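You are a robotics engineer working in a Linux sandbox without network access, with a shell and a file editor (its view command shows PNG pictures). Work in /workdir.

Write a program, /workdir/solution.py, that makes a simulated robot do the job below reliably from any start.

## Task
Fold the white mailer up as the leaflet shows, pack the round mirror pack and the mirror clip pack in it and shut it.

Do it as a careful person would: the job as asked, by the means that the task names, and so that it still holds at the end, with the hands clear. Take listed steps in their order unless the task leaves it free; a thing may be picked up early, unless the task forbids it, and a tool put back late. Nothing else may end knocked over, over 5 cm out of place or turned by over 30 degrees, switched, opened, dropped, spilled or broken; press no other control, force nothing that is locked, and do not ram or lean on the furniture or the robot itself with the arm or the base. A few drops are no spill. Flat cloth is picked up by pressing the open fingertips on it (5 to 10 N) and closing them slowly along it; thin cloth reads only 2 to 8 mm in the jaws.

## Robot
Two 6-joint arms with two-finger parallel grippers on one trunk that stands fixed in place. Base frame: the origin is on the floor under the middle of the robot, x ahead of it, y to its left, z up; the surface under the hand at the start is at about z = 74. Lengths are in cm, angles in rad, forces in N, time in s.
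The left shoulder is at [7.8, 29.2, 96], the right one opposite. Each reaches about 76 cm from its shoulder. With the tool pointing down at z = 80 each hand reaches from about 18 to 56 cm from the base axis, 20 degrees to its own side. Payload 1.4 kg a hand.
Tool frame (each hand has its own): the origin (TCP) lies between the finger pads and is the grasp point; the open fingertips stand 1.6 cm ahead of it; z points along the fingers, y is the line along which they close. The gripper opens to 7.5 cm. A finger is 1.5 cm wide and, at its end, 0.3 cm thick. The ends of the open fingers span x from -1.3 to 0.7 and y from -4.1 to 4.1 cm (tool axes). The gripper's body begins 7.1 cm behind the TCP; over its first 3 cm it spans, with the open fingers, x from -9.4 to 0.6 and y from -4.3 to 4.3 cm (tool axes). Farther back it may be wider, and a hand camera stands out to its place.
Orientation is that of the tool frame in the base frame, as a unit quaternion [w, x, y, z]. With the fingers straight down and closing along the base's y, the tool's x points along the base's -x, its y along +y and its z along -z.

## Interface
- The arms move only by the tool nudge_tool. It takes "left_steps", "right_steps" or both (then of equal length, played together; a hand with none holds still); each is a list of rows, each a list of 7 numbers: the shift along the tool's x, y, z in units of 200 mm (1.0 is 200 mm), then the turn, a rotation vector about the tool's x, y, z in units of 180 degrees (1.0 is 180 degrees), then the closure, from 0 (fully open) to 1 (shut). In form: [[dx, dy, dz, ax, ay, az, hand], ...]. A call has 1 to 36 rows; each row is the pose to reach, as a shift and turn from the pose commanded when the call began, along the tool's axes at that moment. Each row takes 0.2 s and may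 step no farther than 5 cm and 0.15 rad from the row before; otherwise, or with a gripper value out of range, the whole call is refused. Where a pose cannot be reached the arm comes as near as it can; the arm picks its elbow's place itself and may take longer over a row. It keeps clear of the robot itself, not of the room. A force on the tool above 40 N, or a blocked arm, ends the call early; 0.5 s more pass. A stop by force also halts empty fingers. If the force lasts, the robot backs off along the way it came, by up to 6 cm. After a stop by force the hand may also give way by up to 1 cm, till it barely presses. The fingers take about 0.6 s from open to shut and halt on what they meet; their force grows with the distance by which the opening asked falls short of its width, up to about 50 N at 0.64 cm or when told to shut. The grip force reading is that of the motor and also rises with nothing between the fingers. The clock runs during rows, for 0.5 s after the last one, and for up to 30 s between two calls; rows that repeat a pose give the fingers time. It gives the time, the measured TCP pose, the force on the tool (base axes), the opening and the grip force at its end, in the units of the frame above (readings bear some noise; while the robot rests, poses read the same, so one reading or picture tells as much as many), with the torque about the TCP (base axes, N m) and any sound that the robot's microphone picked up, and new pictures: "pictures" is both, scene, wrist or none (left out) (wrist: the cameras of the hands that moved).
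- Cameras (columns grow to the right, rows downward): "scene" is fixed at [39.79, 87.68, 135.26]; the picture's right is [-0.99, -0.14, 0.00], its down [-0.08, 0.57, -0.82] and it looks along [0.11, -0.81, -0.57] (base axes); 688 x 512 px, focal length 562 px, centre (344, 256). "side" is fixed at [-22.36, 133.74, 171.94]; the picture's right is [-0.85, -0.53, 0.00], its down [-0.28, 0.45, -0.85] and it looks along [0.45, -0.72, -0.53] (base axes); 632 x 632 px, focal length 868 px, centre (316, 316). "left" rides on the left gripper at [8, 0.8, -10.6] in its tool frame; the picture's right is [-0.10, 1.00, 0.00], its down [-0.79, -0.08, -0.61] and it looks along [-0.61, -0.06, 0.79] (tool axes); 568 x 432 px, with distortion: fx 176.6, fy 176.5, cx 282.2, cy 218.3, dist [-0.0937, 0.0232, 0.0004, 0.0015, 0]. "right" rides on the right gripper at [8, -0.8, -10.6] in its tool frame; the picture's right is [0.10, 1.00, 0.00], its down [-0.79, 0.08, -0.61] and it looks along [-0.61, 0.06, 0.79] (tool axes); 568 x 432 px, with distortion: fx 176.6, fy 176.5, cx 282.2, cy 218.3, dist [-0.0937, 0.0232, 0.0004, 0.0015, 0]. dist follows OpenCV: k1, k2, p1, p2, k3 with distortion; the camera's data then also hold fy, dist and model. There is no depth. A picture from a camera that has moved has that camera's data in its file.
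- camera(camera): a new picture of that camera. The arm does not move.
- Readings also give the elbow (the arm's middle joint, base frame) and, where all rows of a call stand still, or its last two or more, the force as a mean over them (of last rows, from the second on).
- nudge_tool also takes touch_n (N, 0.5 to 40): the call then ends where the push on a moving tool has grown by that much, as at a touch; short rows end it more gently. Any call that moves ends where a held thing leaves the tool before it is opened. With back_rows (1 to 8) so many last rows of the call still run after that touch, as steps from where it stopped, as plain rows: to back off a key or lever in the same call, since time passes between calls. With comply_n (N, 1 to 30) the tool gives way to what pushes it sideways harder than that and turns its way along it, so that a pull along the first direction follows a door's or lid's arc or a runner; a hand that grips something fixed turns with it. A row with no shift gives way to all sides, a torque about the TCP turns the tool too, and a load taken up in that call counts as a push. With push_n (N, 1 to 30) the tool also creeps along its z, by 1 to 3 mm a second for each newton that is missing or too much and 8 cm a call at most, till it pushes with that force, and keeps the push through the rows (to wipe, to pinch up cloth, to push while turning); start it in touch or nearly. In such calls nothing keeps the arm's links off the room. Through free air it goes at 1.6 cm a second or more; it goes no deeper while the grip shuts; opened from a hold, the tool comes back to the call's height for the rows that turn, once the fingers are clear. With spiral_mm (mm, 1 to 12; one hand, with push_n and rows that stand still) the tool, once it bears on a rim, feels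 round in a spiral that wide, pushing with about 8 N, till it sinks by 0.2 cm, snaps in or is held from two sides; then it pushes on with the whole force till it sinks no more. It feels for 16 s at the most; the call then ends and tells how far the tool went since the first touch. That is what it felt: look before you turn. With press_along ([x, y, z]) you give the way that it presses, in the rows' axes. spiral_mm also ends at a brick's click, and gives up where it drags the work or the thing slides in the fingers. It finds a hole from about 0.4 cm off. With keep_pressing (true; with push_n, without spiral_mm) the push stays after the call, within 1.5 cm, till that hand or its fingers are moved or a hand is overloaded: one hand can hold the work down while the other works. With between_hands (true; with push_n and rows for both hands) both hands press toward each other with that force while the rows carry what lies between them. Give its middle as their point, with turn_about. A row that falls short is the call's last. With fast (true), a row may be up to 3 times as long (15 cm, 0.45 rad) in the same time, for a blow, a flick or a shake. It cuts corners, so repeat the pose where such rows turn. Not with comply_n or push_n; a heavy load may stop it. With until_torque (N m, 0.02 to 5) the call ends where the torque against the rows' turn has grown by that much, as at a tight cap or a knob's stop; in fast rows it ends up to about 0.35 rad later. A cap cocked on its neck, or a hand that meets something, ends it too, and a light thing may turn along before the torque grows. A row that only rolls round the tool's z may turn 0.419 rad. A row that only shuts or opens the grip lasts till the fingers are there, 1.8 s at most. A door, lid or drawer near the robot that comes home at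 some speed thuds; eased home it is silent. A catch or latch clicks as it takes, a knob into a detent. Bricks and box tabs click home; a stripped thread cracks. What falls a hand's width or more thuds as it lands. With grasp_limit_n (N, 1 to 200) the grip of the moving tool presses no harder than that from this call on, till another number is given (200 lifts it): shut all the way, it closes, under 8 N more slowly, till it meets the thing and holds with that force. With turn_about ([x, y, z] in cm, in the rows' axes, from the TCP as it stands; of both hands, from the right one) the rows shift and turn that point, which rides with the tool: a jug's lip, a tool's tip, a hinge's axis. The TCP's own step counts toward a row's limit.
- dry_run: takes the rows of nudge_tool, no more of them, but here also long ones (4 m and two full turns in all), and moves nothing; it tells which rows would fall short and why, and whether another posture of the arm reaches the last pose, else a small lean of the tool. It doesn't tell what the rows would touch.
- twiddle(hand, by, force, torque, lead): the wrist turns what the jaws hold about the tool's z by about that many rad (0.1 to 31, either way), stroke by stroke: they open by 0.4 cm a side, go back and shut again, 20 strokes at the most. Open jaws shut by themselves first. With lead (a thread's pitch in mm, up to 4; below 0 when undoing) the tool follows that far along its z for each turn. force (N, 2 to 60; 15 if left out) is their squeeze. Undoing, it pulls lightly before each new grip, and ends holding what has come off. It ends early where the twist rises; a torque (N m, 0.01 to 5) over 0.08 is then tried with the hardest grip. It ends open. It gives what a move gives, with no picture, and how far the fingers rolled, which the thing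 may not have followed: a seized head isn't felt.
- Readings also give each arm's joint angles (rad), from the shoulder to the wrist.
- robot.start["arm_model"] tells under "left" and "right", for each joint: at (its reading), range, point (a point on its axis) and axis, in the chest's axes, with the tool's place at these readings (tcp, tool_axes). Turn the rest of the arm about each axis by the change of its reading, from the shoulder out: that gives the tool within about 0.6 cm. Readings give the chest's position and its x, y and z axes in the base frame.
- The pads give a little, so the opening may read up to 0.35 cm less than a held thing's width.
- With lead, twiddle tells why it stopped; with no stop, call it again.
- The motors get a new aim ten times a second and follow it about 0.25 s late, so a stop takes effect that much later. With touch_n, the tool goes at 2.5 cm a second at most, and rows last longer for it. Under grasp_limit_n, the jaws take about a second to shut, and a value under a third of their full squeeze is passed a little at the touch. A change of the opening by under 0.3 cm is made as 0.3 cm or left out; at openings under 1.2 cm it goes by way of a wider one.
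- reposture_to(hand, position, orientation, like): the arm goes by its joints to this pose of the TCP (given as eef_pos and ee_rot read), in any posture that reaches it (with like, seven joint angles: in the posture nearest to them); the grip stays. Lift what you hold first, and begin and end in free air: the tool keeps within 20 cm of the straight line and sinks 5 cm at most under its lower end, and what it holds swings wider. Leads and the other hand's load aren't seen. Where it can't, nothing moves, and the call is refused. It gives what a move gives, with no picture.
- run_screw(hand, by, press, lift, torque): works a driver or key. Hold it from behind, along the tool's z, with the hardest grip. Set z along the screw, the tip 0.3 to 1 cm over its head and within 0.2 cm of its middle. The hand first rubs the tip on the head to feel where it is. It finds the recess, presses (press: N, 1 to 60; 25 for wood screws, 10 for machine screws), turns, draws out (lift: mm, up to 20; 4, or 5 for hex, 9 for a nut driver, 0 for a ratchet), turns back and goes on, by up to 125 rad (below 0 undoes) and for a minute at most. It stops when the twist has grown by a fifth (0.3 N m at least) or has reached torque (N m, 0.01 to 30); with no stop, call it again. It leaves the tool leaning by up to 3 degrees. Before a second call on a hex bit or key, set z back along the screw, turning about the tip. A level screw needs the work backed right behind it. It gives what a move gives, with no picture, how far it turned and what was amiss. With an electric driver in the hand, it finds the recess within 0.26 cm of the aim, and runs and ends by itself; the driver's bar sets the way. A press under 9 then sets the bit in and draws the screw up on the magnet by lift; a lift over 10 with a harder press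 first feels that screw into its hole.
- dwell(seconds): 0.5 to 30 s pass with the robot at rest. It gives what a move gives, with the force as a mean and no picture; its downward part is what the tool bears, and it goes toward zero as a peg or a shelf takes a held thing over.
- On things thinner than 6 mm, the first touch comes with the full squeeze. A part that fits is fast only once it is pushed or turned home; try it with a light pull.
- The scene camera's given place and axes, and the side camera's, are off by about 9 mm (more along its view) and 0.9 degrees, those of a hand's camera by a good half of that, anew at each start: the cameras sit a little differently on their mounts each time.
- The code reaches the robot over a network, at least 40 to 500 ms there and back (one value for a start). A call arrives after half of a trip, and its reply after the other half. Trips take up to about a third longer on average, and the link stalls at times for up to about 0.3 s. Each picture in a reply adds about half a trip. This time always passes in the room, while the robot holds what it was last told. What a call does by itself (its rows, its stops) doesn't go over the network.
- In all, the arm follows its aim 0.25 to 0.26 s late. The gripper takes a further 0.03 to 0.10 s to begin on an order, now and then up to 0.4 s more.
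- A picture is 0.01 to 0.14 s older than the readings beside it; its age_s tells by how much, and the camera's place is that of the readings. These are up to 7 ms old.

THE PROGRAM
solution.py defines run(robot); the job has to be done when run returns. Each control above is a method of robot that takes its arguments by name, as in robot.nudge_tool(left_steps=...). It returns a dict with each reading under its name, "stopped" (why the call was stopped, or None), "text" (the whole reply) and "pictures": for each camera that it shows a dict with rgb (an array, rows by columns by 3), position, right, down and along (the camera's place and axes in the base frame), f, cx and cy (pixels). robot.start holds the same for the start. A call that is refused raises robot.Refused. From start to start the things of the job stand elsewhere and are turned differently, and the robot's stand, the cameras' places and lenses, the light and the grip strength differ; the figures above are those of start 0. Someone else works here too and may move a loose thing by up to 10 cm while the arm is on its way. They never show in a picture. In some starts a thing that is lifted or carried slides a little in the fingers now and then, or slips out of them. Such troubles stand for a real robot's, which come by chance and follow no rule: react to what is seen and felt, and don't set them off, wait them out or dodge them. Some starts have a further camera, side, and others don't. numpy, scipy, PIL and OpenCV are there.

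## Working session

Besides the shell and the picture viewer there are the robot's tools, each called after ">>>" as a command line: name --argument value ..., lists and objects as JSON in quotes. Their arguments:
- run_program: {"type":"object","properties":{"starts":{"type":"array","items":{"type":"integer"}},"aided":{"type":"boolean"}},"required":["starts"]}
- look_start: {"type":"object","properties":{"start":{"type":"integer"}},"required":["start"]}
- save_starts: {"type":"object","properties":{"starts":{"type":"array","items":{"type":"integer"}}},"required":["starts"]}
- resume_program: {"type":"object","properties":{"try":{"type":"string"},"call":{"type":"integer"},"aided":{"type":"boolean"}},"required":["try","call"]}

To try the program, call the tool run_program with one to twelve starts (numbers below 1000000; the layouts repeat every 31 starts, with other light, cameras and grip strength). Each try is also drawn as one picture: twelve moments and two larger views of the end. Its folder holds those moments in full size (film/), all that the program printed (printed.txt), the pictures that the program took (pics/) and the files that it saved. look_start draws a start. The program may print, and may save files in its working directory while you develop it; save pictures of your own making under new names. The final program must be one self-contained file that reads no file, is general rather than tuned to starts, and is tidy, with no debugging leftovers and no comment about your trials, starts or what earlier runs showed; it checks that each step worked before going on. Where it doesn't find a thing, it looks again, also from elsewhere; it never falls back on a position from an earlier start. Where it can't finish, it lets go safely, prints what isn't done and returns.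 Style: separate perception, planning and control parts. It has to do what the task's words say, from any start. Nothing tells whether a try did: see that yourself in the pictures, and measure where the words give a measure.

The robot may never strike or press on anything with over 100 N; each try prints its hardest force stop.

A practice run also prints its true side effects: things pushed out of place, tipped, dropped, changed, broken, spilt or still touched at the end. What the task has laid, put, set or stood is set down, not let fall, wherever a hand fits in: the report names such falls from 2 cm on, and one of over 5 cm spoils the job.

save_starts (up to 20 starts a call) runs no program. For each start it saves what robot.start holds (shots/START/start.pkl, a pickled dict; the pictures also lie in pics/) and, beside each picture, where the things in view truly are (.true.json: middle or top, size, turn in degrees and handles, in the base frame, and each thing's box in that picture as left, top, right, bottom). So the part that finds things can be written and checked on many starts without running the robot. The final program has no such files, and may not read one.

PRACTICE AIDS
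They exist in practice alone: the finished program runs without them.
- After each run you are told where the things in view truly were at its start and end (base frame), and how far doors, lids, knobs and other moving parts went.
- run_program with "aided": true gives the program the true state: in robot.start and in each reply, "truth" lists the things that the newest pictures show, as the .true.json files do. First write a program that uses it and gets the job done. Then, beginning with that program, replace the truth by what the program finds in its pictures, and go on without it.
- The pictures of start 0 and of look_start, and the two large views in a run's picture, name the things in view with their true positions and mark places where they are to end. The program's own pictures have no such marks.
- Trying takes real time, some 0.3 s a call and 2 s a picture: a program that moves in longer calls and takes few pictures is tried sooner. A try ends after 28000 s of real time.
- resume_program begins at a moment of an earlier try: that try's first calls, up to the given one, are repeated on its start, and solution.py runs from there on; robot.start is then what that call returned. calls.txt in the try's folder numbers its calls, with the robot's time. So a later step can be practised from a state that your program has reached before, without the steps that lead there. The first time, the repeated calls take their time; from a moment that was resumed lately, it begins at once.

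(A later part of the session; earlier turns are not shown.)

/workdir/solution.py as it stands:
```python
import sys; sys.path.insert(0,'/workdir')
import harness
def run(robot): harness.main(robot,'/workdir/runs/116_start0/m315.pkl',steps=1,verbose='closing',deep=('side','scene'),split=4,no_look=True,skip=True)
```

```bash
cd /workdir && wc -l src/*.py && cat res.sh && cat src/5_job.py
```

```text
   319 src/1_models.py
   461 src/2_perception.py
   528 src/3_planning.py
   506 src/4_control.py
   320 src/5_job.py
  2134 total
#!/bin/bash
# res.sh run call "options"
cat > /workdir/solution.py <<F
import sys; sys.path.insert(0,'/workdir')
import harness
def run(robot): harness.main(robot,$( [ "$1" = 0 ] && echo None || echo "'$(ls /workdir/runs/$1*/m$2.pkl)'" ),$3)
F


# ======================================================================================
# The job
# ======================================================================================

# A skill gets the hands, the mailer as its side sees it and the number of earlier tries.
# The outcome gives the angles at which the creases are expected to come to rest.
Step = namedtuple('Step', 'name station side skill outcome')
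MOST_TRIES = 6
SIDE_WALL = {f'left {panel}': 90 for panel in ('outer', 'top', 'inner', 'front ear', 'back ear')}


def wall_steps(mailer, edge):
    """The front and the back wall can be overfolded only while their ears stand out."""
    if mailer['back'] < 10 and mailer['left wing'] < 11:
        yield Step('lifting a wing', 'back', 'left', lambda w, m, n: lift_flap(w, WING_FLAP, n), {'left wing': 16})
    if mailer['back'] < 74:
        yield Step('raising the back wall', 'back', 'left', lambda w, m, n: raise_back_wall(w, m, 158),
                   {'back': 83, 'lid': -27, 'left wing': 15, 'left back ear': -41, 'right back ear': -41})
    if mailer['front'] < LIFTED and not front_overhangs(edge):
        yield Step('lifting the front wall', 'front', 'left', lambda w, m, n: lift_flap(w, FRONT_FLAP, n), {'front': 11})
    if mailer['front'] < 76:
        yield Step('raising the front wall', 'front' if front_overhangs(edge) else 'sweep', 'left',
                   lambda w, m, n: raise_front_wall(w, m, 155 + 3 * n), {'front': 90, 'left front ear': -42, 'right front ear': -42})
    if mailer['front'] > 89:
        yield Step('easing the front wall', 'tray', 'left', lambda w, m, n: ease_front_wall(w, 79 - 3 * n), {'front': 84})


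def tray_steps(mailer, edge, latched, tries):
    """The steps still needed to make a tray of the blank, in the leaflet's order."""
    open_sides = [side for side in HANDS if side not in latched]
    if not any(tries[f'folding the {name}'] and mailer[name] > 40 for name in CREASES if name.endswith('ear')):
        yield from wall_steps(mailer, edge)
    for side in open_sides:
        for wall in ('front', 'back'):
            if mailer[f'{side} {wall} ear'] < 75 and mailer[f'{side} outer'] < 20:
                yield Step(f'folding the {side} {wall} ear', 'tray', side,
                           lambda w, m, n, wall=wall: fold_ear(w, m, wall, 135 + 4 * n), {f'left {wall} ear': 84})
    for side in open_sides:
        outer, bend = mailer[f'{side} outer'], bend_of(mailer.for_side(side))
        if outer + bend < 6:
            yield Step(f'lifting the {side} wall', 'tray', side, lambda w, m, n: lift_flap(w, INNER_FLAP, n),
                       {'left inner': 13})
        if outer < 20 and bend > 40:
            yield Step(f'raising the {side} wall', 'tray', side, lambda w, m, n: raise_outer_wall(w, m),
                       {'left outer': 42})
        if outer + bend < 48:
            yield Step(f'raising the {side} wall', 'tray', side, lambda w, m, n: raise_side_wall(w, m),
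                       {'left outer': 48, 'left top': 3, 'left inner': 14})
        for wall in ('back', 'front'):
            if not latched and outer < 65 and mailer[wall] < 87 and tries[f'righting the {wall} wall'] <= tries[f'closing the {side} wall']:
                yield Step(f'righting the {wall} wall', 'tray', side, lambda w, m, n, wall=wall: right_wall(w, m, wall), {wall: 90})
        yield Step(f'closing the {side} wall', 'tray', side, close_side_wall,
                   {'front': 89, 'back': 89, **SIDE_WALL})
    if not tries['pressing the side walls home']:
        yield Step('pressing the side walls home', 'tray', 'left', lambda w, m, n: press_side_walls(w, HANDS), {})


def lid_steps(mailer):
    """The steps still needed to shut the packed tray."""
    if rise_of(mailer) < 6:
        return
    for side in HANDS:
        if mailer[f'{side} wing'] < 42:
            yield Step(f'creasing the {side} wing', 'lid flaps', side,
                       lambda w, m, n: crease_by_handle(w, wing_crease(m), 12, 4), {'left wing': 57, 'lid': -20})
        if mailer[f'{side} wing'] < 88:
            yield Step(f'folding the {side} wing', 'lid flaps', side,
                       lambda w, m, n: flatten_wing(w, m, 172 + 2 * n), {'left wing': 97, 'lid': -17})
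    if mailer['tuck'] < 42:
        yield Step('creasing the tuck flap', 'tuck', 'left',
                   lambda w, m, n: crease_by_handle(w, tuck_crease(m, 92), 40, 20), {'tuck': 54})
    if rise_of(mailer) > 82:
        yield Step('lowering the lid', 'shut', 'left', lambda w, m, n: lower_lid(w, m, 47 - 6 * n), {'lid': 16, 'back': 91})
    yield Step('shutting the lid', 'shut' if rise_of(mailer) > 60 else 'half shut', 'left', lambda w, m, n: shut_lid(w, m, 124 + 2 * n),
               {'lid': 91, 'back': 91, 'tuck': 89})


class Job:
    def __init__(self, robot):
        self.motion = Motion(robot)
        self.first_views = [self.motion.view(name, robot.start['pictures'][name]) for name in HANDS]
        self.table, self.edge, self.mailer = TABLE, 0, None
        self.packs = {}                 # where each pack was last seen
        self.latched = set()            # the sides whose tabs have clicked home
        self.tries = Counter()
        self.stages = [('finding the mailer', self.survey), ('making room', self.make_room),
                       ('folding the tray', self.fold_tray), ('packing', self.pack), ('shutting the lid', self.shut)]

    def run(self):
        try:
            while self.stages:
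                self.stages[0][1]()
                self.stages.pop(0)
            print('The mailer is folded, packed and shut.')
        except (GiveUp, Trouble) as reason:
            print(f'Gave up ({reason}). Not done: {", ".join(name for name, _ in self.stages)}.')
            self.back_out()

    # ---- Moving about and looking ----------------------------------------------------------

    def on_table(self, side='left'):
        return Work(self.motion, planar(0, 0, 0, self.table), side == 'right')

    def at_mailer(self, side='left'):
        return Work(self.motion, self.mailer.frame, side == 'right')

    def stand_by(self, *offset):
        x, y = np.clip(self.mailer.frame[:2, 3], (34, -8), (44, 8))
        Work(self.motion, planar(x, y, 0, self.table)).move(*both(STANDBY.but(*offset)), hold=2)

    def back_out(self):
        """Lets go of the card, draws the hands straight back and lifts them; a hand that holds the card down goes last."""
        for hand in sorted(self.motion.hands.values(), key=lambda hand: hand.opening < 0.1):
            work = self.on_table(hand.name)
            hand.stay()
            try:
                work.move(Waypoint(opening=0 if hand.opening < 0.1 else 3.5 if hand.opening < 1 else SPAN), hold=4)
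                if work.tip('left')[2] < 15 or work.aim('left')[2, 2] > -0.7:
                    work.move(work.first_reachable('left', [by(*(-7 * work.aim('left')[:3, 2] + lift * UP), speed=1.5)
                                                            for lift in (0, 2, -2, 4)] + [by(0, 0, 5)]))
                work.move(by(0, 0, max(0.1, 15 - work.tip('left')[2])))
                self.motion.anchor(hand.name)
            except Trouble as trouble:
                print(f'The {hand.name} hand could not back out: {trouble}')

    def attempt(self, name, action):
        """Runs an action, counts the try, and backs out of it if it goes wrong; tells whether it ran through."""
        if self.tries[name] >= MOST_TRIES:
            raise GiveUp(f'{name} failed {MOST_TRIES} times')
        self.tries[name] += 1
        try:
            action()
            return True
        except Trouble as trouble:
            print(f'Trouble with {name}: {trouble}')
            self.back_out()
            return False

    def look(self, outcome=None):
        """Brings the mailer's place and angles up to date."""
        for offset in (ZERO, (0, 3, 7), (-2, -3, 3)):
            self.stand_by(*offset)
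            for name in HANDS:
                self.motion.anchor(name)
            if self.observe([self.motion.view(name) for name in HANDS], outcome or {}):
                return
        raise GiveUp('the mailer is lost from sight')

    def observe(self, views, outcome):
        fixed = {crease: angle for side in self.latched for crease, angle in for_side(SIDE_WALL, side).items()}
        if len(self.latched) == 2:
            fixed['front'] = 89
        for view in views:
            view.table_edge = self.edge
        seen = track(views, self.mailer.folded(fixed), outcome, fixed)
        self.mailer = seen or self.mailer
        return seen is not None

    # ---- Finding the mailer --------------------------------------------------------------------

    def survey(self):
        """Finds the flat blank, calibrates the arms on it and finds the table's edge."""
        views = self.first_views
        for _ in range(4):
            self.on_table().move(*both(ASIDE))
            blank = guess_blank(views)
            calibrated = blank is not None and self.calibrate_on(blank)
            self.on_table().move(*both(OVERVIEW), hold=2)
            views = [self.motion.view(name) for name in HANDS]
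            if calibrated:
                self.table, self.edge = self.mailer.frame[2, 3], find_table_edge(views, self.mailer)
                self.on_table().move(*both(ASIDE))
                return
        raise GiveUp('the flat mailer was not found')

    def calibrate_on(self, blank):
        """Tells whether the arms' errors and the blank's place could be found."""
        sightings = self.calibration_tour(blank)
        if len(sightings) < len(CALIBRATION_TOUR) + 3:
            return False
        self.mailer, misses = calibrate({name: hand.arm for name, hand in self.motion.hands.items()}, sightings, blank)
        return max(misses[-1], np.percentile(misses, 75)) < 0.5

    def calibration_tour(self, blank):
        """Each hand looks at the flat blank from several poses; a last look shows whether it has stayed put."""
        sightings = []
        centre = planar(*np.clip(blank.frame[:2, 3], (36, -2), (39, 5)), 0, self.table)
        for name, tour in (('left', CALIBRATION_TOUR), ('right', CALIBRATION_TOUR), ('left', CALIBRATION_TOUR[:1])):
            work = Work(self.motion, centre, name == 'right')
            for waypoint in tour:
                if work.reaches('left', [waypoint]):
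                    work.move(waypoint, hold=3)
                    camera = sight_blank(self.motion.view(name), blank)
                    if camera is not None:
                        sightings.append((name, self.motion.hands[name].q, camera))
            self.on_table(name).move(ASIDE)
        return sightings

    # ---- The packs -----------------------------------------------------------------------------

    def side_for(self, pack):
        y = self.packs[pack][1, 3]
        return 'left' if y > 8 else 'right' if y < -8 else pack.hand

    def see_pack(self, pack, views):
        sighting = find_pack(views, pack, self.mailer)
        if sighting is not None:
            self.packs[pack] = sighting.frame
        return sighting is not None

    def search_pack(self, pack):
        for side in (pack.hand, OTHER[pack.hand]):
            for waypoint in SEARCH_TOUR:
                self.on_table(side).move(waypoint, hold=2)
                found = self.see_pack(pack, [self.motion.view(side)])
                if found:
                    break
            self.on_table(side).move(ASIDE)
            if found:
                return
        raise GiveUp(f'the {pack.name} was not found')

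    def take(self, pack):
        """Hovers over a pack until it is seen where it was expected, and grasps it.

        Gives the side, the pack's yaw as the jaws hold it and the tool's axes, as that side sees them."""
        for higher in (0, 0, 3, 6):
            side = self.side_for(pack)
            work, before = self.on_table(side), self.packs[pack]
            p, yaw, R = choose_grasp(work, pack, before)
            work.move([hovering(p, R).but(0, 0, 5), hovering(p, R).but(0, 0, higher)], hold=2)
            if not self.see_pack(pack, [self.motion.view(side)]):
                work.move(by(0, 0, 6))
                self.search_pack(pack)
            elif gap(before, self.packs[pack])[0] < 1.5:
                p, yaw, R = choose_grasp(work, pack, self.packs[pack])
                work.move(hovering(p, R))
                grasp_pack(work, pack, p, R)
                return side, yaw, R
        raise Trouble(f'the {pack.name} keeps moving')

    def carry(self, pack, goal, height):
        """Brings a pack to a frame and looks at it there."""
        side, yaw, R = self.take(pack)
        work = self.on_table(side)
        seat = work.local(goal)
        carry_pack(work, pack, seat[:3, 3], turn(UP, wrap(heading_of(seat) + 70, 180) - 70 - yaw) @ R, height)
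        self.packs[pack] = goal
        seen = self.see_pack(pack, [self.motion.view(side)])
        work.move([by(0, 0, 5), ASIDE])
        if not seen:
            self.search_pack(pack)

    def park(self, pack, taken):
        side = self.side_for(pack)
        self.on_table(side).move(ASIDE, hold=2)
        ground = free_ground([self.motion.view(side)], self.table, self.edge)
        spot = parking_spot(ground, taken, self.packs[pack][:2, 3], self.motion.hands[side].arm.points[1])
        if spot is None:
            raise GiveUp(f'there is no free place for the {pack.name}')
        self.carry(pack, planar(*spot, -20 * SIGN[side], self.table), 2)

    def make_room(self):
        """Moves the packs out of the area in which the mailer will be folded."""
        stations = plan_stations(self.edge)
        taken = work_area([self.mailer.frame] + [stations[name].frame(self.table) for name in ('back', 'front', 'tray')])
        wider = cv2.dilate(taken.astype(np.uint8), np.ones((7, 7), np.uint8)) > 0
        for pack in PACKS:
            self.search_pack(pack)
            while taken[cell_of(self.packs[pack][:2, 3])]:
                self.attempt(f'moving the {pack.name} aside', lambda: self.park(pack, wider))

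    def pack(self):
        for pack in PACKS:
            set_down = False
            while not (set_down and is_packed(pack, self.packs[pack], self.mailer)):
                self.bring_to('tray')
                self.search_pack(pack)
                self.on_table(OTHER[self.side_for(pack)]).move(ASIDE)
                seat = self.mailer.frame @ planar(*PACK_SEATS[pack.name], 90, CARD)
                set_down = self.attempt(f'packing the {pack.name}', lambda: self.carry(pack, seat, 10))
                self.look()

    # ---- The mailer ----------------------------------------------------------------------------

    def bring_to(self, name):
        station = plan_stations(self.edge)[name]
        frame = station.frame(self.table)
        while not station.holds(self.mailer):
            if self.mailer['front'] > 60:
                self.on_table('right').move(ASIDE)
                self.attempt(f'moving the mailer for {name}', lambda: tow(self.at_mailer(), frame))
            else:
                self.attempt(f'moving the mailer for {name}', lambda: drag(self.at_mailer(), self.mailer, frame))
            self.mailer = Mailer(frame, self.mailer.angles)
            self.look()
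        self.tries[f'moving the mailer for {name}'] = 0

    def work_through(self, steps):
        """Does the first step that the mailer's state calls for and looks again, until none is left."""
        self.look()
        while (step := next(steps(), None)) is not None:
            self.bring_to(step.station)
            again, clicks = self.tries[step.name], self.motion.clicks
            self.attempt(step.name, lambda: step.skill(self.at_mailer(step.side), self.mailer.for_side(step.side), again))
            if step.skill is close_side_wall and self.motion.clicks > clicks:
                self.latched.add(step.side)
            self.look(for_side(step.outcome, step.side))

    def fold_tray(self):
        self.work_through(lambda: tray_steps(self.mailer, self.edge, self.latched, self.tries))

    def shut(self):
        self.work_through(lambda: lid_steps(self.mailer))


def run(robot):
    Job(robot).run()
```

```bash
cd /workdir && cat src/4_control.py
```

```text
# ======================================================================================
# Control
# ======================================================================================

Target = namedtuple('Target', 'pose opening wrench speed rows')
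Row = namedtuple('Row', 'commands targets')
MOST_ROWS, LONGEST_ROW, WIDEST_TURN = 36, 4.9, 0.145


def read_pose(reply, name):
    w, x, y, z = reply[f'{name}_ee_rot']
    return pose(Rotation.from_quat((x, y, z, w)).as_matrix(), reply[f'{name}_eef_pos'])


class Hand:
    """One arm: what it reads, what it was last told, and how to tell it to reach true poses."""

    def __init__(self, name, start):
        self.name = name
        self.command = read_pose(start, name)
        mount = inverse(self.command) @ camera_pose(start['pictures'][name])
        self.arm = Arm(start['arm_model'][name], np.array(start['chest position']), mount)
        self.doubt = 0.0                # how far the robot's command may be from this one
        self.trend = np.zeros(6)        # the way each joint last moved
        self.read(start)
        self.target = Target(self.pose, self.opening, np.zeros(6), 0, 0)

    def read(self, reply):
        self.measured, self.opening = read_pose(reply, self.name), reply[f'{self.name}_opening']
        self.q = self.arm.solve(self.measured, np.array(reply[f'{self.name}_joint angles'])[Arm.JOINTS], true=False)[0]

    @property
    def pose(self):
        return self.arm.true_chain(self.q)[0]

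    def stay(self):
        self.target = Target(self.pose, self.target.opening, np.zeros(6), 0, 0)

    def commands(self, path):
        """For each target, the pose to ask for: ahead by the joints' friction and by their give."""
        arm, trend, commands = self.arm, self.trend, []
        last_q = arm.solve(self.target.pose, self.q)[0]
        last_give = arm.deflection(last_q, self.target.wrench)
        for target in path:
            q, miss = arm.solve(target.pose, last_q)
            if miss > 0.8:
                raise Trouble(f'a pose is out of the {self.name} arm\'s reach')
            give = arm.deflection(q, target.wrench)
            motion, ease = q - last_q + 0.1 * (give - last_give), 2 / max(target.rows, 1)
            trend = trend + np.clip(np.where(np.abs(motion) > 0.0003 * ease, np.sign(motion), trend) - trend, -ease, ease)
            aim = q + trend * arm.friction_lag(q) + give - Arm.DRIFT
            commands.append(arm.chain(np.clip(aim, arm.low + 0.01, arm.high - 0.01))[0])
            last_q, last_give = q, give
        return commands, trend

    def row(self, command, opening):
        step = inverse(self.command) @ command
        return [float(v) for v in (*step[:3, 3] / 20, *to_rotvec(step[:3, :3]) / np.pi, np.clip(1 - opening / SPAN, 0, 1))]


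def interpolate(routes):
    """Routes of targets, played together, as equally long paths with one target a row."""
    longest = max(map(len, routes))
    routes = [route + route[-1:] * (longest - len(route)) for route in routes]
    paths = [[] for _ in routes]
    for i in range(1, longest):
        count = 1
        for a, b in (route[i - 1:i + 1] for route in routes):
            distance, angle = gap(a.pose, b.pose)
            count = max(count, b.rows, distance / b.speed, angle / min(0.1, 0.08 * b.speed),
                        np.linalg.norm(b.wrench - a.wrench) / (3 * b.speed))
        for path, (a, b) in zip(paths, (route[i - 1:i + 1] for route in routes)):
            path += [Target(between(a.pose, b.pose, u, TIP), a.opening + u * (b.opening - a.opening),
                            a.wrench + u * (b.wrench - a.wrench), b.speed, b.rows)
                     for u in np.linspace(0, 1, int(np.ceil(count - 1e-6)) + 1)[1:]]
    return paths


def within_limits(last, rows):
    """The rows, with more put in wherever a command steps too far from the one before."""
    steps = []
    for row in rows:
        parts = np.max([np.divide(gap(a, b), (LONGEST_ROW, WIDEST_TURN)) for a, b in zip(last, row.commands)])
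        steps += [row._replace(commands=[between(a, b, u, ZERO) for a, b in zip(last, row.commands)])
                  for u in np.linspace(0, 1, int(parts) + 2)[1:]]
        last = row.commands
    return steps


class Motion:
    """All talk with the robot."""

    def __init__(self, robot):
        self.robot = robot
        self.hands = {name: Hand(name, robot.start) for name in HANDS}
        self.clicks = 0

    def call(self, tool, **arguments):
        try:
            reply = getattr(self.robot, tool)(**arguments)
        except self.robot.Refused as refusal:
            raise Trouble(f'{tool} was refused: {refusal}') from refusal
        if 'left_eef_pos' in reply:
            for hand in self.hands.values():
                hand.read(reply)
        self.clicks += sum(line.count('click') for line in reply['text'].splitlines() if line.startswith('heard'))
        return reply

    def wait(self, seconds):
        self.call('dwell', seconds=seconds)

    def view(self, name, picture=None):
        picture = picture or self.call('camera', camera=name)['pictures'][name]
        own, other = self.hands[name], self.hands[OTHER[name]]
        solids = own.arm.solids(own.q, own.opening)[:-1] + other.arm.solids(other.q, other.opening)
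        return View(picture, own.arm.camera(own.q), solids)

    def follow(self, routes, hold=1, grip=None):
        """Plays routes of targets (by hand's name); then `hold` rows stand still."""
        hands = [self.hands[name] for name in routes]
        paths = interpolate([[hand.target] + routes[hand.name] for hand in hands])
        commands, trends = zip(*(hand.commands(path) for hand, path in zip(hands, paths)))
        for hand, trend in zip(hands, trends):
            hand.trend = trend
        rows = [Row(*pair) for pair in zip(zip(*commands), zip(*paths))]
        rows += rows[-1:] * hold
        while rows:
            rows = within_limits([hand.command for hand in hands], rows)
            rows = rows[self.play(hands, rows[:MOST_ROWS], {} if grip is None else {'grasp_limit_n': grip}):]

    def play(self, hands, rows, options):
        """Sends rows to the robot, and tells how many of them are done."""
        steps = {f'{hand.name}_steps': [hand.row(row.commands[k], row.targets[k].opening) for row in rows]
                 for k, hand in enumerate(hands)}
        reply = self.call('nudge_tool', **steps, **options)
        slip = re.search(r'row (\d+).*left the tool', reply['stopped'] or '')
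        short = re.search(r'out of reach.*?row (\d+).*short by ([\d.]+) cm and ([\d.]+) rad', reply['text'])
        done = int((slip or short)[1]) if slip or short else len(rows)
        for hand, command, target in zip(hands, *rows[done - 1]):
            hand.command, hand.target = command, target
        # Card that slides off open jaws is reported like a dropped load, and does no harm.
        if slip and any(hand.target.opening > 0.5 for hand in hands):
            self.take_stop(resuming=[hand for hand in self.hands.values() if hand not in hands])
        elif reply['stopped']:
            self.take_stop(resuming=[])
            for hand in self.hands.values():
                hand.stay()
            raise Trouble(reply['stopped'].split(';')[0])
        elif short:
            for hand in hands:
                hand.doubt += 0.1 + float(short[2]) + 5 * float(short[3])
            if max(hand.doubt for hand in hands) > 1.5:
                raise Trouble('an arm fell short of its way')
        return done

    def take_stop(self, resuming):
        """A stop leaves both hands commanded to where they stand; those resuming go back to their commands."""
        commands = [hand.command for hand in resuming]
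        for hand in self.hands.values():
            hand.command, hand.doubt = hand.measured, 0.1
        for hand, command in zip(resuming, commands):
            self.play([hand], within_limits([hand.command], [Row([command], [hand.target])] * 2), {})

    def anchor(self, name):
        """Makes sure, in free air, that the robot holds the very command that the hand believes."""
        hand = self.hands[name]
        if hand.doubt:
            x, y, z, w = Rotation.from_matrix(hand.command[:3, :3]).as_quat()
            self.call('reposture_to', hand=name, position=hand.command[:3, 3].tolist(),
                      orientation=[float(v) for v in (w, x, y, z)], like=np.insert(hand.q, 2, 0).tolist())
            hand.doubt = 0.0


class Work:
    """The hands as seen from a frame on the table; if mirrored, left and right change places."""

    def __init__(self, motion, frame, mirrored=False):
        self.motion, self.frame, self.wait = motion, frame, motion.wait
        self.flip = np.diag([1, -1 if mirrored else 1, 1, 1.0])
        self.hands = {role: motion.hands[OTHER[role] if mirrored else role] for role in HANDS}

    def local(self, M):
        return self.flip @ inverse(self.frame) @ M @ self.flip

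    def tip(self, role, point=TIP):
        return apply(self.local(self.hands[role].pose), point)

    def aim(self, role):
        return self.local(self.hands[role].target.pose)

    def opening(self, role):
        return self.hands[role].opening

    def targets(self, role, route):
        M, opening, targets = self.aim(role), self.hands[role].target.opening, []
        to_base = (self.frame @ self.flip)[:3, :3]
        for w in route:
            M = placing(w.point, (apply(M, w.point) if w.p is None else w.p) + w.shift, M[:3, :3] if w.R is None else w.R)
            opening = opening if w.opening is None else w.opening
            wrench = np.r_[to_base @ w.force, self.flip[1, 1] * to_base @ w.torque]
            targets.append(Target(self.frame @ self.flip @ M @ self.flip, opening, wrench, w.speed, w.rows))
        return targets

    def reaches(self, role, route):
        hand = self.hands[role]
        return all(hand.arm.reaches(target.pose, hand.q) for target in self.targets(role, route))

    def first_reachable(self, role, waypoints):
        hand = self.hands[role]
        return next((w for w in waypoints if hand.arm.solve(self.targets(role, [w])[0].pose, hand.q)[1] < 0.3), waypoints[-1])

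    def move(self, left=None, right=None, hold=1, grip=None):
        routes = {self.hands[role].name: self.targets(role, route if isinstance(route, list) else [route])
                  for role, route in zip(HANDS, (left, right)) if route is not None}
        self.motion.follow(routes, hold, grip)


# ---- Skills: each plays its routes and reacts to what the hands feel ----------------------------

def drag(work, mailer, frame, force=7):
    """Both hands press on the card and slide it to a new frame."""
    level, down, change = vec(1, 1, 0), -force * UP, inverse(mailer.frame) @ frame
    grips = [grip for grip in drag_grips(mailer, frame) if all(
        work.reaches(role, [w.but(0, 0, -2), w.but(0, 0, 8), w.but(p=apply(change, w.p) - 2 * UP)]) for role, w in grip.items())]
    if not grips:
        raise GiveUp('the mailer lies out of reach')
    work.move(*(pressing(w.p[:2], w.R, 0.6 * force, 10) for w in grips[0].values()))
    goals, pull, distance = {role: apply(change, work.tip(role)) for role in HANDS}, 0.55, np.inf
    for _ in range(30):
        rests = {role: (goals[role] - work.tip(role)) * level for role in HANDS}
        distance, before = max(map(np.linalg.norm, rests.values())), distance
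        pull = min(1.0, pull + 0.1 * (distance > before - 0.3))
        if distance < 0.5:
            break
        work.move(*(Waypoint(work.tip(role) + rest * min(1.1, 2 / distance), speed=0.8,
                             force=down + pull * force * rest / max(distance, 1)) for role, rest in rests.items()), hold=0)
    work.move(*([Waypoint(work.tip(role), force=down, speed=1)] + letting_up(8) for role in HANDS))


def tow(work, frame):
    """The left hand takes the front wall between its fingers and leads the mailer to a new frame."""
    grip = Waypoint(vec(-6.5, 2.5, 4), leaning(-90, -90, 20))
    if sideways(work.frame):
        work.move(over_the_top()[::-1])
    work.move([grip.but(0, 0, 9, opening=4.1), grip.but(speed=1.5)])
    work.move(Waypoint(opening=0), hold=6, grip=20)
    work = Work(work.motion, frame)
    work.move(grip.but(0, 0, 0.1, speed=1))
    work.move(Waypoint(opening=4.1), hold=2)
    work.move([by(0, 0, 10)] + over_the_top() * sideways(frame))


def lift_flap(work, flap, tries, force=15):
    """Pinches a flat flap between its hinge and its edge, and levers the edge up."""
    R, down = astride(flap.outward, flap.lean), -force * UP
    room = flap.room + (0, 0.3, -0.25)[tries % 3]
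    middle = vec(TIP[0] - np.clip(5 * R[2, 0], -0.7, 0.7), 0, TIP[2])
    aim = place = flap.hinge + flap.outward * (flap.length + room - SPAN / 2)
    work.move([Waypoint(place + 9 * UP, R, SPAN, middle), Waypoint(place + 3 * UP, point=middle)])
    for retry in (True, True, False):
        work.move([Waypoint(aim + UP, point=middle, speed=1), Waypoint(aim, point=middle, speed=0.4),
                   Waypoint(force=down, speed=1)])
        error = (work.tip('left', middle) - place) @ flap.outward
        if abs(error) < 0.2 or not retry:
            break
        aim = aim - error * flap.outward
        work.move([Waypoint(speed=1.5), by(0, 0, 1.5, speed=1)])
    # The outer finger sticks on the table unless the hand draws it a little toward the edge.
    drawn = down - 1.5 * flap.outward
    work.move(Waypoint(opening=SPAN - max(0.35, room + error), force=drawn), hold=4, grip=30)
    work.move(Waypoint(opening=flap.length - 2.2, force=drawn), hold=3, grip=13)
    pivot = fingertip(-R[:, 1] @ flap.outward, work.opening('left'), middle[0])
    work.move(flap_pivot(flap, R, pivot, apply(work.aim('left'), pivot) * (1, 1, 0) + 0.1 * UP, down))
    work.wait(flap.rest + 4 * tries)
    work.move([Waypoint(opening=SPAN, force=0.8 * down), Waypoint(speed=1), by(*(2 * flap.outward + 2.6 * UP), speed=1),
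               by(*(3 * flap.outward + 5 * UP), R=R)])


def hold_floor(work, spot, R, force):
    work.move(right=pressing(spot, R, force, 10))


def raise_back_wall(work, mailer, top):
    hold_floor(work, (-2, -3), leaning(90, 10, 30), 16)
    work.move(wing_scoop() if mailer['back'] < 10 else wing_approach(mailer))
    work.move(Waypoint(opening=0), hold=8, grip=25)
    if not 0.08 < work.opening('left') < 0.8:
        raise Trouble('the jaws missed the wing')
    work.move(back_wall_overfold(mailer['back'], top))
    work.wait(25)
    work.move(back_wall_return())
    work.move(Waypoint(opening=4.5), hold=3)
    work.move(wing_release())
    work.move(right=letting_up(10))


def raise_front_wall(work, mailer, top, force=19):
    def braced(route):
        work.move(route, [Waypoint(force=vec(-0.6 * w.force[0], 0, -force)) for w in route])

    approach, fold, back = front_wall_sweep(mailer['front'], top)
    hold_floor(work, (1.8, -5.5), leaning(85, 80, 27), force)
    work.move(approach, grip=30)
    braced(fold)
    work.wait(25)
    braced(back)
    work.move(by(-1, 1, 6))
    work.move(right=letting_up(10))


def ease_front_wall(work, angle):
    hold_floor(work, (0, -6.5), leaning(90, 90, 22), 12)
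    work.move(front_wall_ease(angle))
    work.move(right=letting_up(10))


def fold_ear(work, mailer, wall, top):
    """The holding fingers also keep the front wall from tipping in, which would wedge its ear on the side wall."""
    fold, back = ear_fold(mailer, wall, top)
    hold_floor(work, (-4.4 if wall == 'front' else 0, -5.5), leaning(90, 90, 20), 12)
    work.move(fold)
    work.wait(15)
    work.move(back)
    work.move(right=letting_up(10))


def right_wall(work, mailer, wall):
    """Pushes an ear down on the floor, which sets its wall upright."""
    grip = ear_handle(mailer, wall, mailer[wall])
    work.move([grip.but(-2, 0, 7, opening=3.6), grip.but(-0.5, 0, 3), grip.but(speed=1)])
    work.move(Waypoint(opening=0), hold=6, grip=8)
    work.move(ear_handle(mailer, wall, 92).but(force=-4 * UP, speed=0.4), hold=5)
    work.move(Waypoint(opening=3.6), hold=3)
    work.move([by(-0.5, 0, 3, speed=1.5), by(-2, 0, 4)])


def seat_side_wall(work, tries):
    """A low, hard pinch brings the tabs over their slots; then the inner finger drags them in."""
    outward = min(5.5 + 2 * tries, 10) * EY
    work.move([Waypoint(vec(-0.3, 10.1, 2.5), over_side_wall(2), 3.4, speed=0.8), Waypoint(vec(-0.3, 10.1, 0.9), speed=0.6)])
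    work.move([Waypoint(vec(-0.3, 10.5, 0.9), opening=1.1, rows=8), Waypoint(opening=0, rows=3)], hold=6, grip=45)
    if work.opening('left') < 0.55:
        raise Trouble('the side wall has slipped off the finger')
    work.wait(1)
    work.move(Waypoint(force=outward - 6 * UP, speed=1), hold=4, grip=9)
    work.move(Waypoint(opening=1.25, force=outward - 6 * UP), hold=2)
    work.move(by(0, 0, -0.5, force=outward - 16 * UP, rows=12), hold=2)
    work.move([Waypoint(opening=3, force=-12 * UP, rows=4), Waypoint(speed=1), Waypoint(vec(0, 10.2, 9.5), speed=1.5)])


def press_side_walls(work, roles):
    """Shut fingers press on the top of the side wall next to them."""
    tops = [Waypoint(vec(0, 10.2 * SIGN[role], 7.1), over_side_wall(2 * SIGN[role]), 0) for role in roles]
    work.move(*(top.but(0, 0, 2.4) for top in tops), hold=8, grip=20)
    work.move(*([top.but(speed=0.5), Waypoint(force=-20 * UP, speed=0.7)] for top in tops))
    work.move(*([Waypoint(speed=1.5), by(0, 0, 4)] for _ in tops))


def raise_outer_wall(work, mailer):
    """Lifts a flat outer wall by its inner wall, where that is bent too far for a finger to roll both."""
    start, slope = mailer['left outer'], mailer['left outer'] + bend_of(mailer)
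    hold_floor(work, (0, -5.5), leaning(90, 90, 20), 14)
    work.move([inner_wall_handle(start, slope, 7).but(opening=4.5, speed=3), inner_wall_handle(start, slope)])
    work.move(Waypoint(opening=0), hold=8, grip=30)
    if not 0.08 < work.opening('left') < 0.8:
        raise Trouble('the jaws missed the inner wall')
    work.move([inner_wall_handle(outer, np.interp(outer, (start, 80), (slope, 110))) for outer in np.linspace(start, 80, 6)])
    work.wait(10)
    work.move([inner_wall_handle(outer, 105) for outer in (65, 50, 40)])
    work.move([Waypoint(opening=3.5, rows=4), inner_wall_handle(40, 105, 5).but(speed=2)])
    work.move(right=letting_up(10))


def raise_side_wall(work, mailer):
    up, back = side_wall_raise(mailer)
    hold_floor(work, (0, -5.5), leaning(90, 90, 20), 14)
    work.move(up, grip=30)
    work.wait(8)
    work.move(back)
    work.move(right=letting_up(10))


def close_side_wall(work, mailer, tries):
    """Rolls a side wall over the ears and presses it down until its tabs click home."""
    hold_floor(work, (0, -5), leaning(90, 90, 20), 14)
    approach, roll = side_wall_roll(mailer)
    work.move(approach, grip=30)
    work.move(roll)
    if work.tip('left')[2] > apply(work.aim('left'), TIP)[2] + 1.8:
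        raise Trouble('the inner wall did not go down')
    work.wait(8)
    seat_side_wall(work, tries)
    press_side_walls(work, ['left'])
    work.move(right=letting_up(10))


def choose_grasp(work, pack, frame):
    """The pack's place, its yaw as the jaws will hold it, and the tool's axes, within the arm's reach."""
    frame, shoulder = work.local(frame), work.local(pose(p=work.hands['left'].arm.points[1]))[:3, 3]
    p = frame[:3, 3]
    beyond = 1.5 * (p - shoulder) * (1, 1, 0) / np.linalg.norm((p - shoulder)[:2])
    for yaw, R in grasp_axes(pack, frame, shoulder):
        if work.reaches('left', [hovering(p + beyond + 5 * UP, R), *reaching_for(p + beyond, R)]):
            return p, yaw, R
    raise GiveUp(f'the {pack.name} lies out of reach')


def grasp_pack(work, pack, p, R):
    work.move(reaching_for(p, R))
    work.move(Waypoint(opening=0), hold=8, grip=25)
    check_hold(work, pack)


def holds(work, pack):
    return abs(work.opening('left') - pack.size[1]) < 0.6


def check_hold(work, pack):
    if not holds(work, pack):
        raise Trouble(f'the {pack.name} is not in the jaws, which are {work.opening("left"):.1f} cm apart')


def carry_pack(work, pack, p, R, height):
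    """Lifts the held pack so high and sets it down at p; if the way is barred, where it came from."""
    def set_down(spot, axes):
        work.move(Waypoint(spot + (1.1 + height) * UP, axes, point=GRASP_POINT, speed=2))
        check_hold(work, pack)
        work.move(setting_down(spot, axes))
        check_hold(work, pack)
        work.move(Waypoint(opening=min(SPAN, pack.size[1] + 1.2)), hold=3)
        work.move(by(0, 0, max(height, 7), speed=2))

    origin = apply(work.aim('left'), GRASP_POINT) - 1.1 * UP, work.aim('left')[:3, :3]
    try:
        work.move([by(0, 0, 1.5, speed=1), by(0, 0, height - 1.5, speed=2)])
        check_hold(work, pack)
        set_down(p, R)
    except Trouble:
        if holds(work, pack):
            work.move(by(0, 0, 1.1 + height - work.tip('left', GRASP_POINT)[2], speed=1.5))
            set_down(*origin)
        raise


def hold_tray(work):
    hold_floor(work, (-3.4, -4), leaning(90, 72, 25), 16)


def crease_by_handle(work, routes, squeeze, rest):
    approach, fold, back = routes
    hold_tray(work)
    work.move(approach)
    work.move(Waypoint(opening=1.9, speed=1))
    work.move(Waypoint(opening=0), hold=6, grip=squeeze)
    if not 0.08 < work.opening('left') < 1.0:
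        raise Trouble(f'the jaws missed the flap and are {work.opening("left"):.1f} cm apart')
    work.move(fold)
    work.wait(rest)
    work.move(back)
    work.move(Waypoint(opening=3.5), hold=2)
    work.move(by(*(-7 * work.aim('left')[:3, 2])))
    work.move(right=letting_up(10))


def flatten_wing(work, mailer, top):
    fold, back = wing_flatten(mailer, top)
    hold_tray(work)
    work.move(fold, grip=20)
    work.wait(15)
    work.move(back)
    work.move(right=letting_up(10))


def lower_lid(work, mailer, depth):
    """The left hand swings the lid over from behind until it stays leaning forward."""
    start, stop = rise_of(mailer), wall_stop('front', -9.8)
    first = lid_push(start, start + 10)
    work.move([first.but(4, 0, 3, speed=3), first])
    work.move(right=[stop.but(-5, 0, 4, speed=3), stop.but(-1.5, 0, 0, speed=3), stop])
    work.move([lid_push(start, rise) for rise in np.linspace(start, 60, 6)])
    work.move(right=by(-10, 0, 3))
    work.move([lid_push(start, rise) for rise in np.linspace(55, depth, 2)])
    work.wait(3)
    work.move([lid_push(start, rise, 0) for rise in (58, 70, 80)] + [Waypoint(vec(12, 0, 13), from_behind(45))])


def shut_lid(work, mailer, top):
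    """The right hand leads the lid's front corner down and the tuck flap in, while the left one backs up the box."""
    def braced(*route):
        work.move([stop.pushing(-max(w.force[0] - 0.5, 0) * EX, 0.05) for w in route], list(route))

    stop, clear, extra = wall_stop('back', 12), Waypoint(vec(-16, 0, 22), pointing(0, 70), SPAN), ZERO
    first = lid_corner(rise_of(mailer), mailer['tuck'])
    work.move([stop.but(3, 0, 1, speed=3), stop])
    work.move(right=[clear, first.but(0, 0, 3, speed=3), first.but(0, 0, 0.5)], grip=40)
    for corner in tuck_way(mailer, top):
        corner = corner.but(*(0.1 * extra), force=corner.force + extra)
        braced(corner)
        behind = corner.p - work.tip('right', corner.point) + (work.tip('left') - stop.p) * EX
        extra = extra + np.clip(1.5 * behind * (1, 0, 1), -1.2, 1.2)
    shut = lid_corner(0, 90, 15, 60)
    braced(lid_corner(8, 95, 15, 58), shut, shut.but(force=-14 * UP))
    work.wait(25)
    work.move([Waypoint(), by(5, 0, 5)], [Waypoint(speed=1), by(-2, 0, 4, speed=1.5), clear])
```

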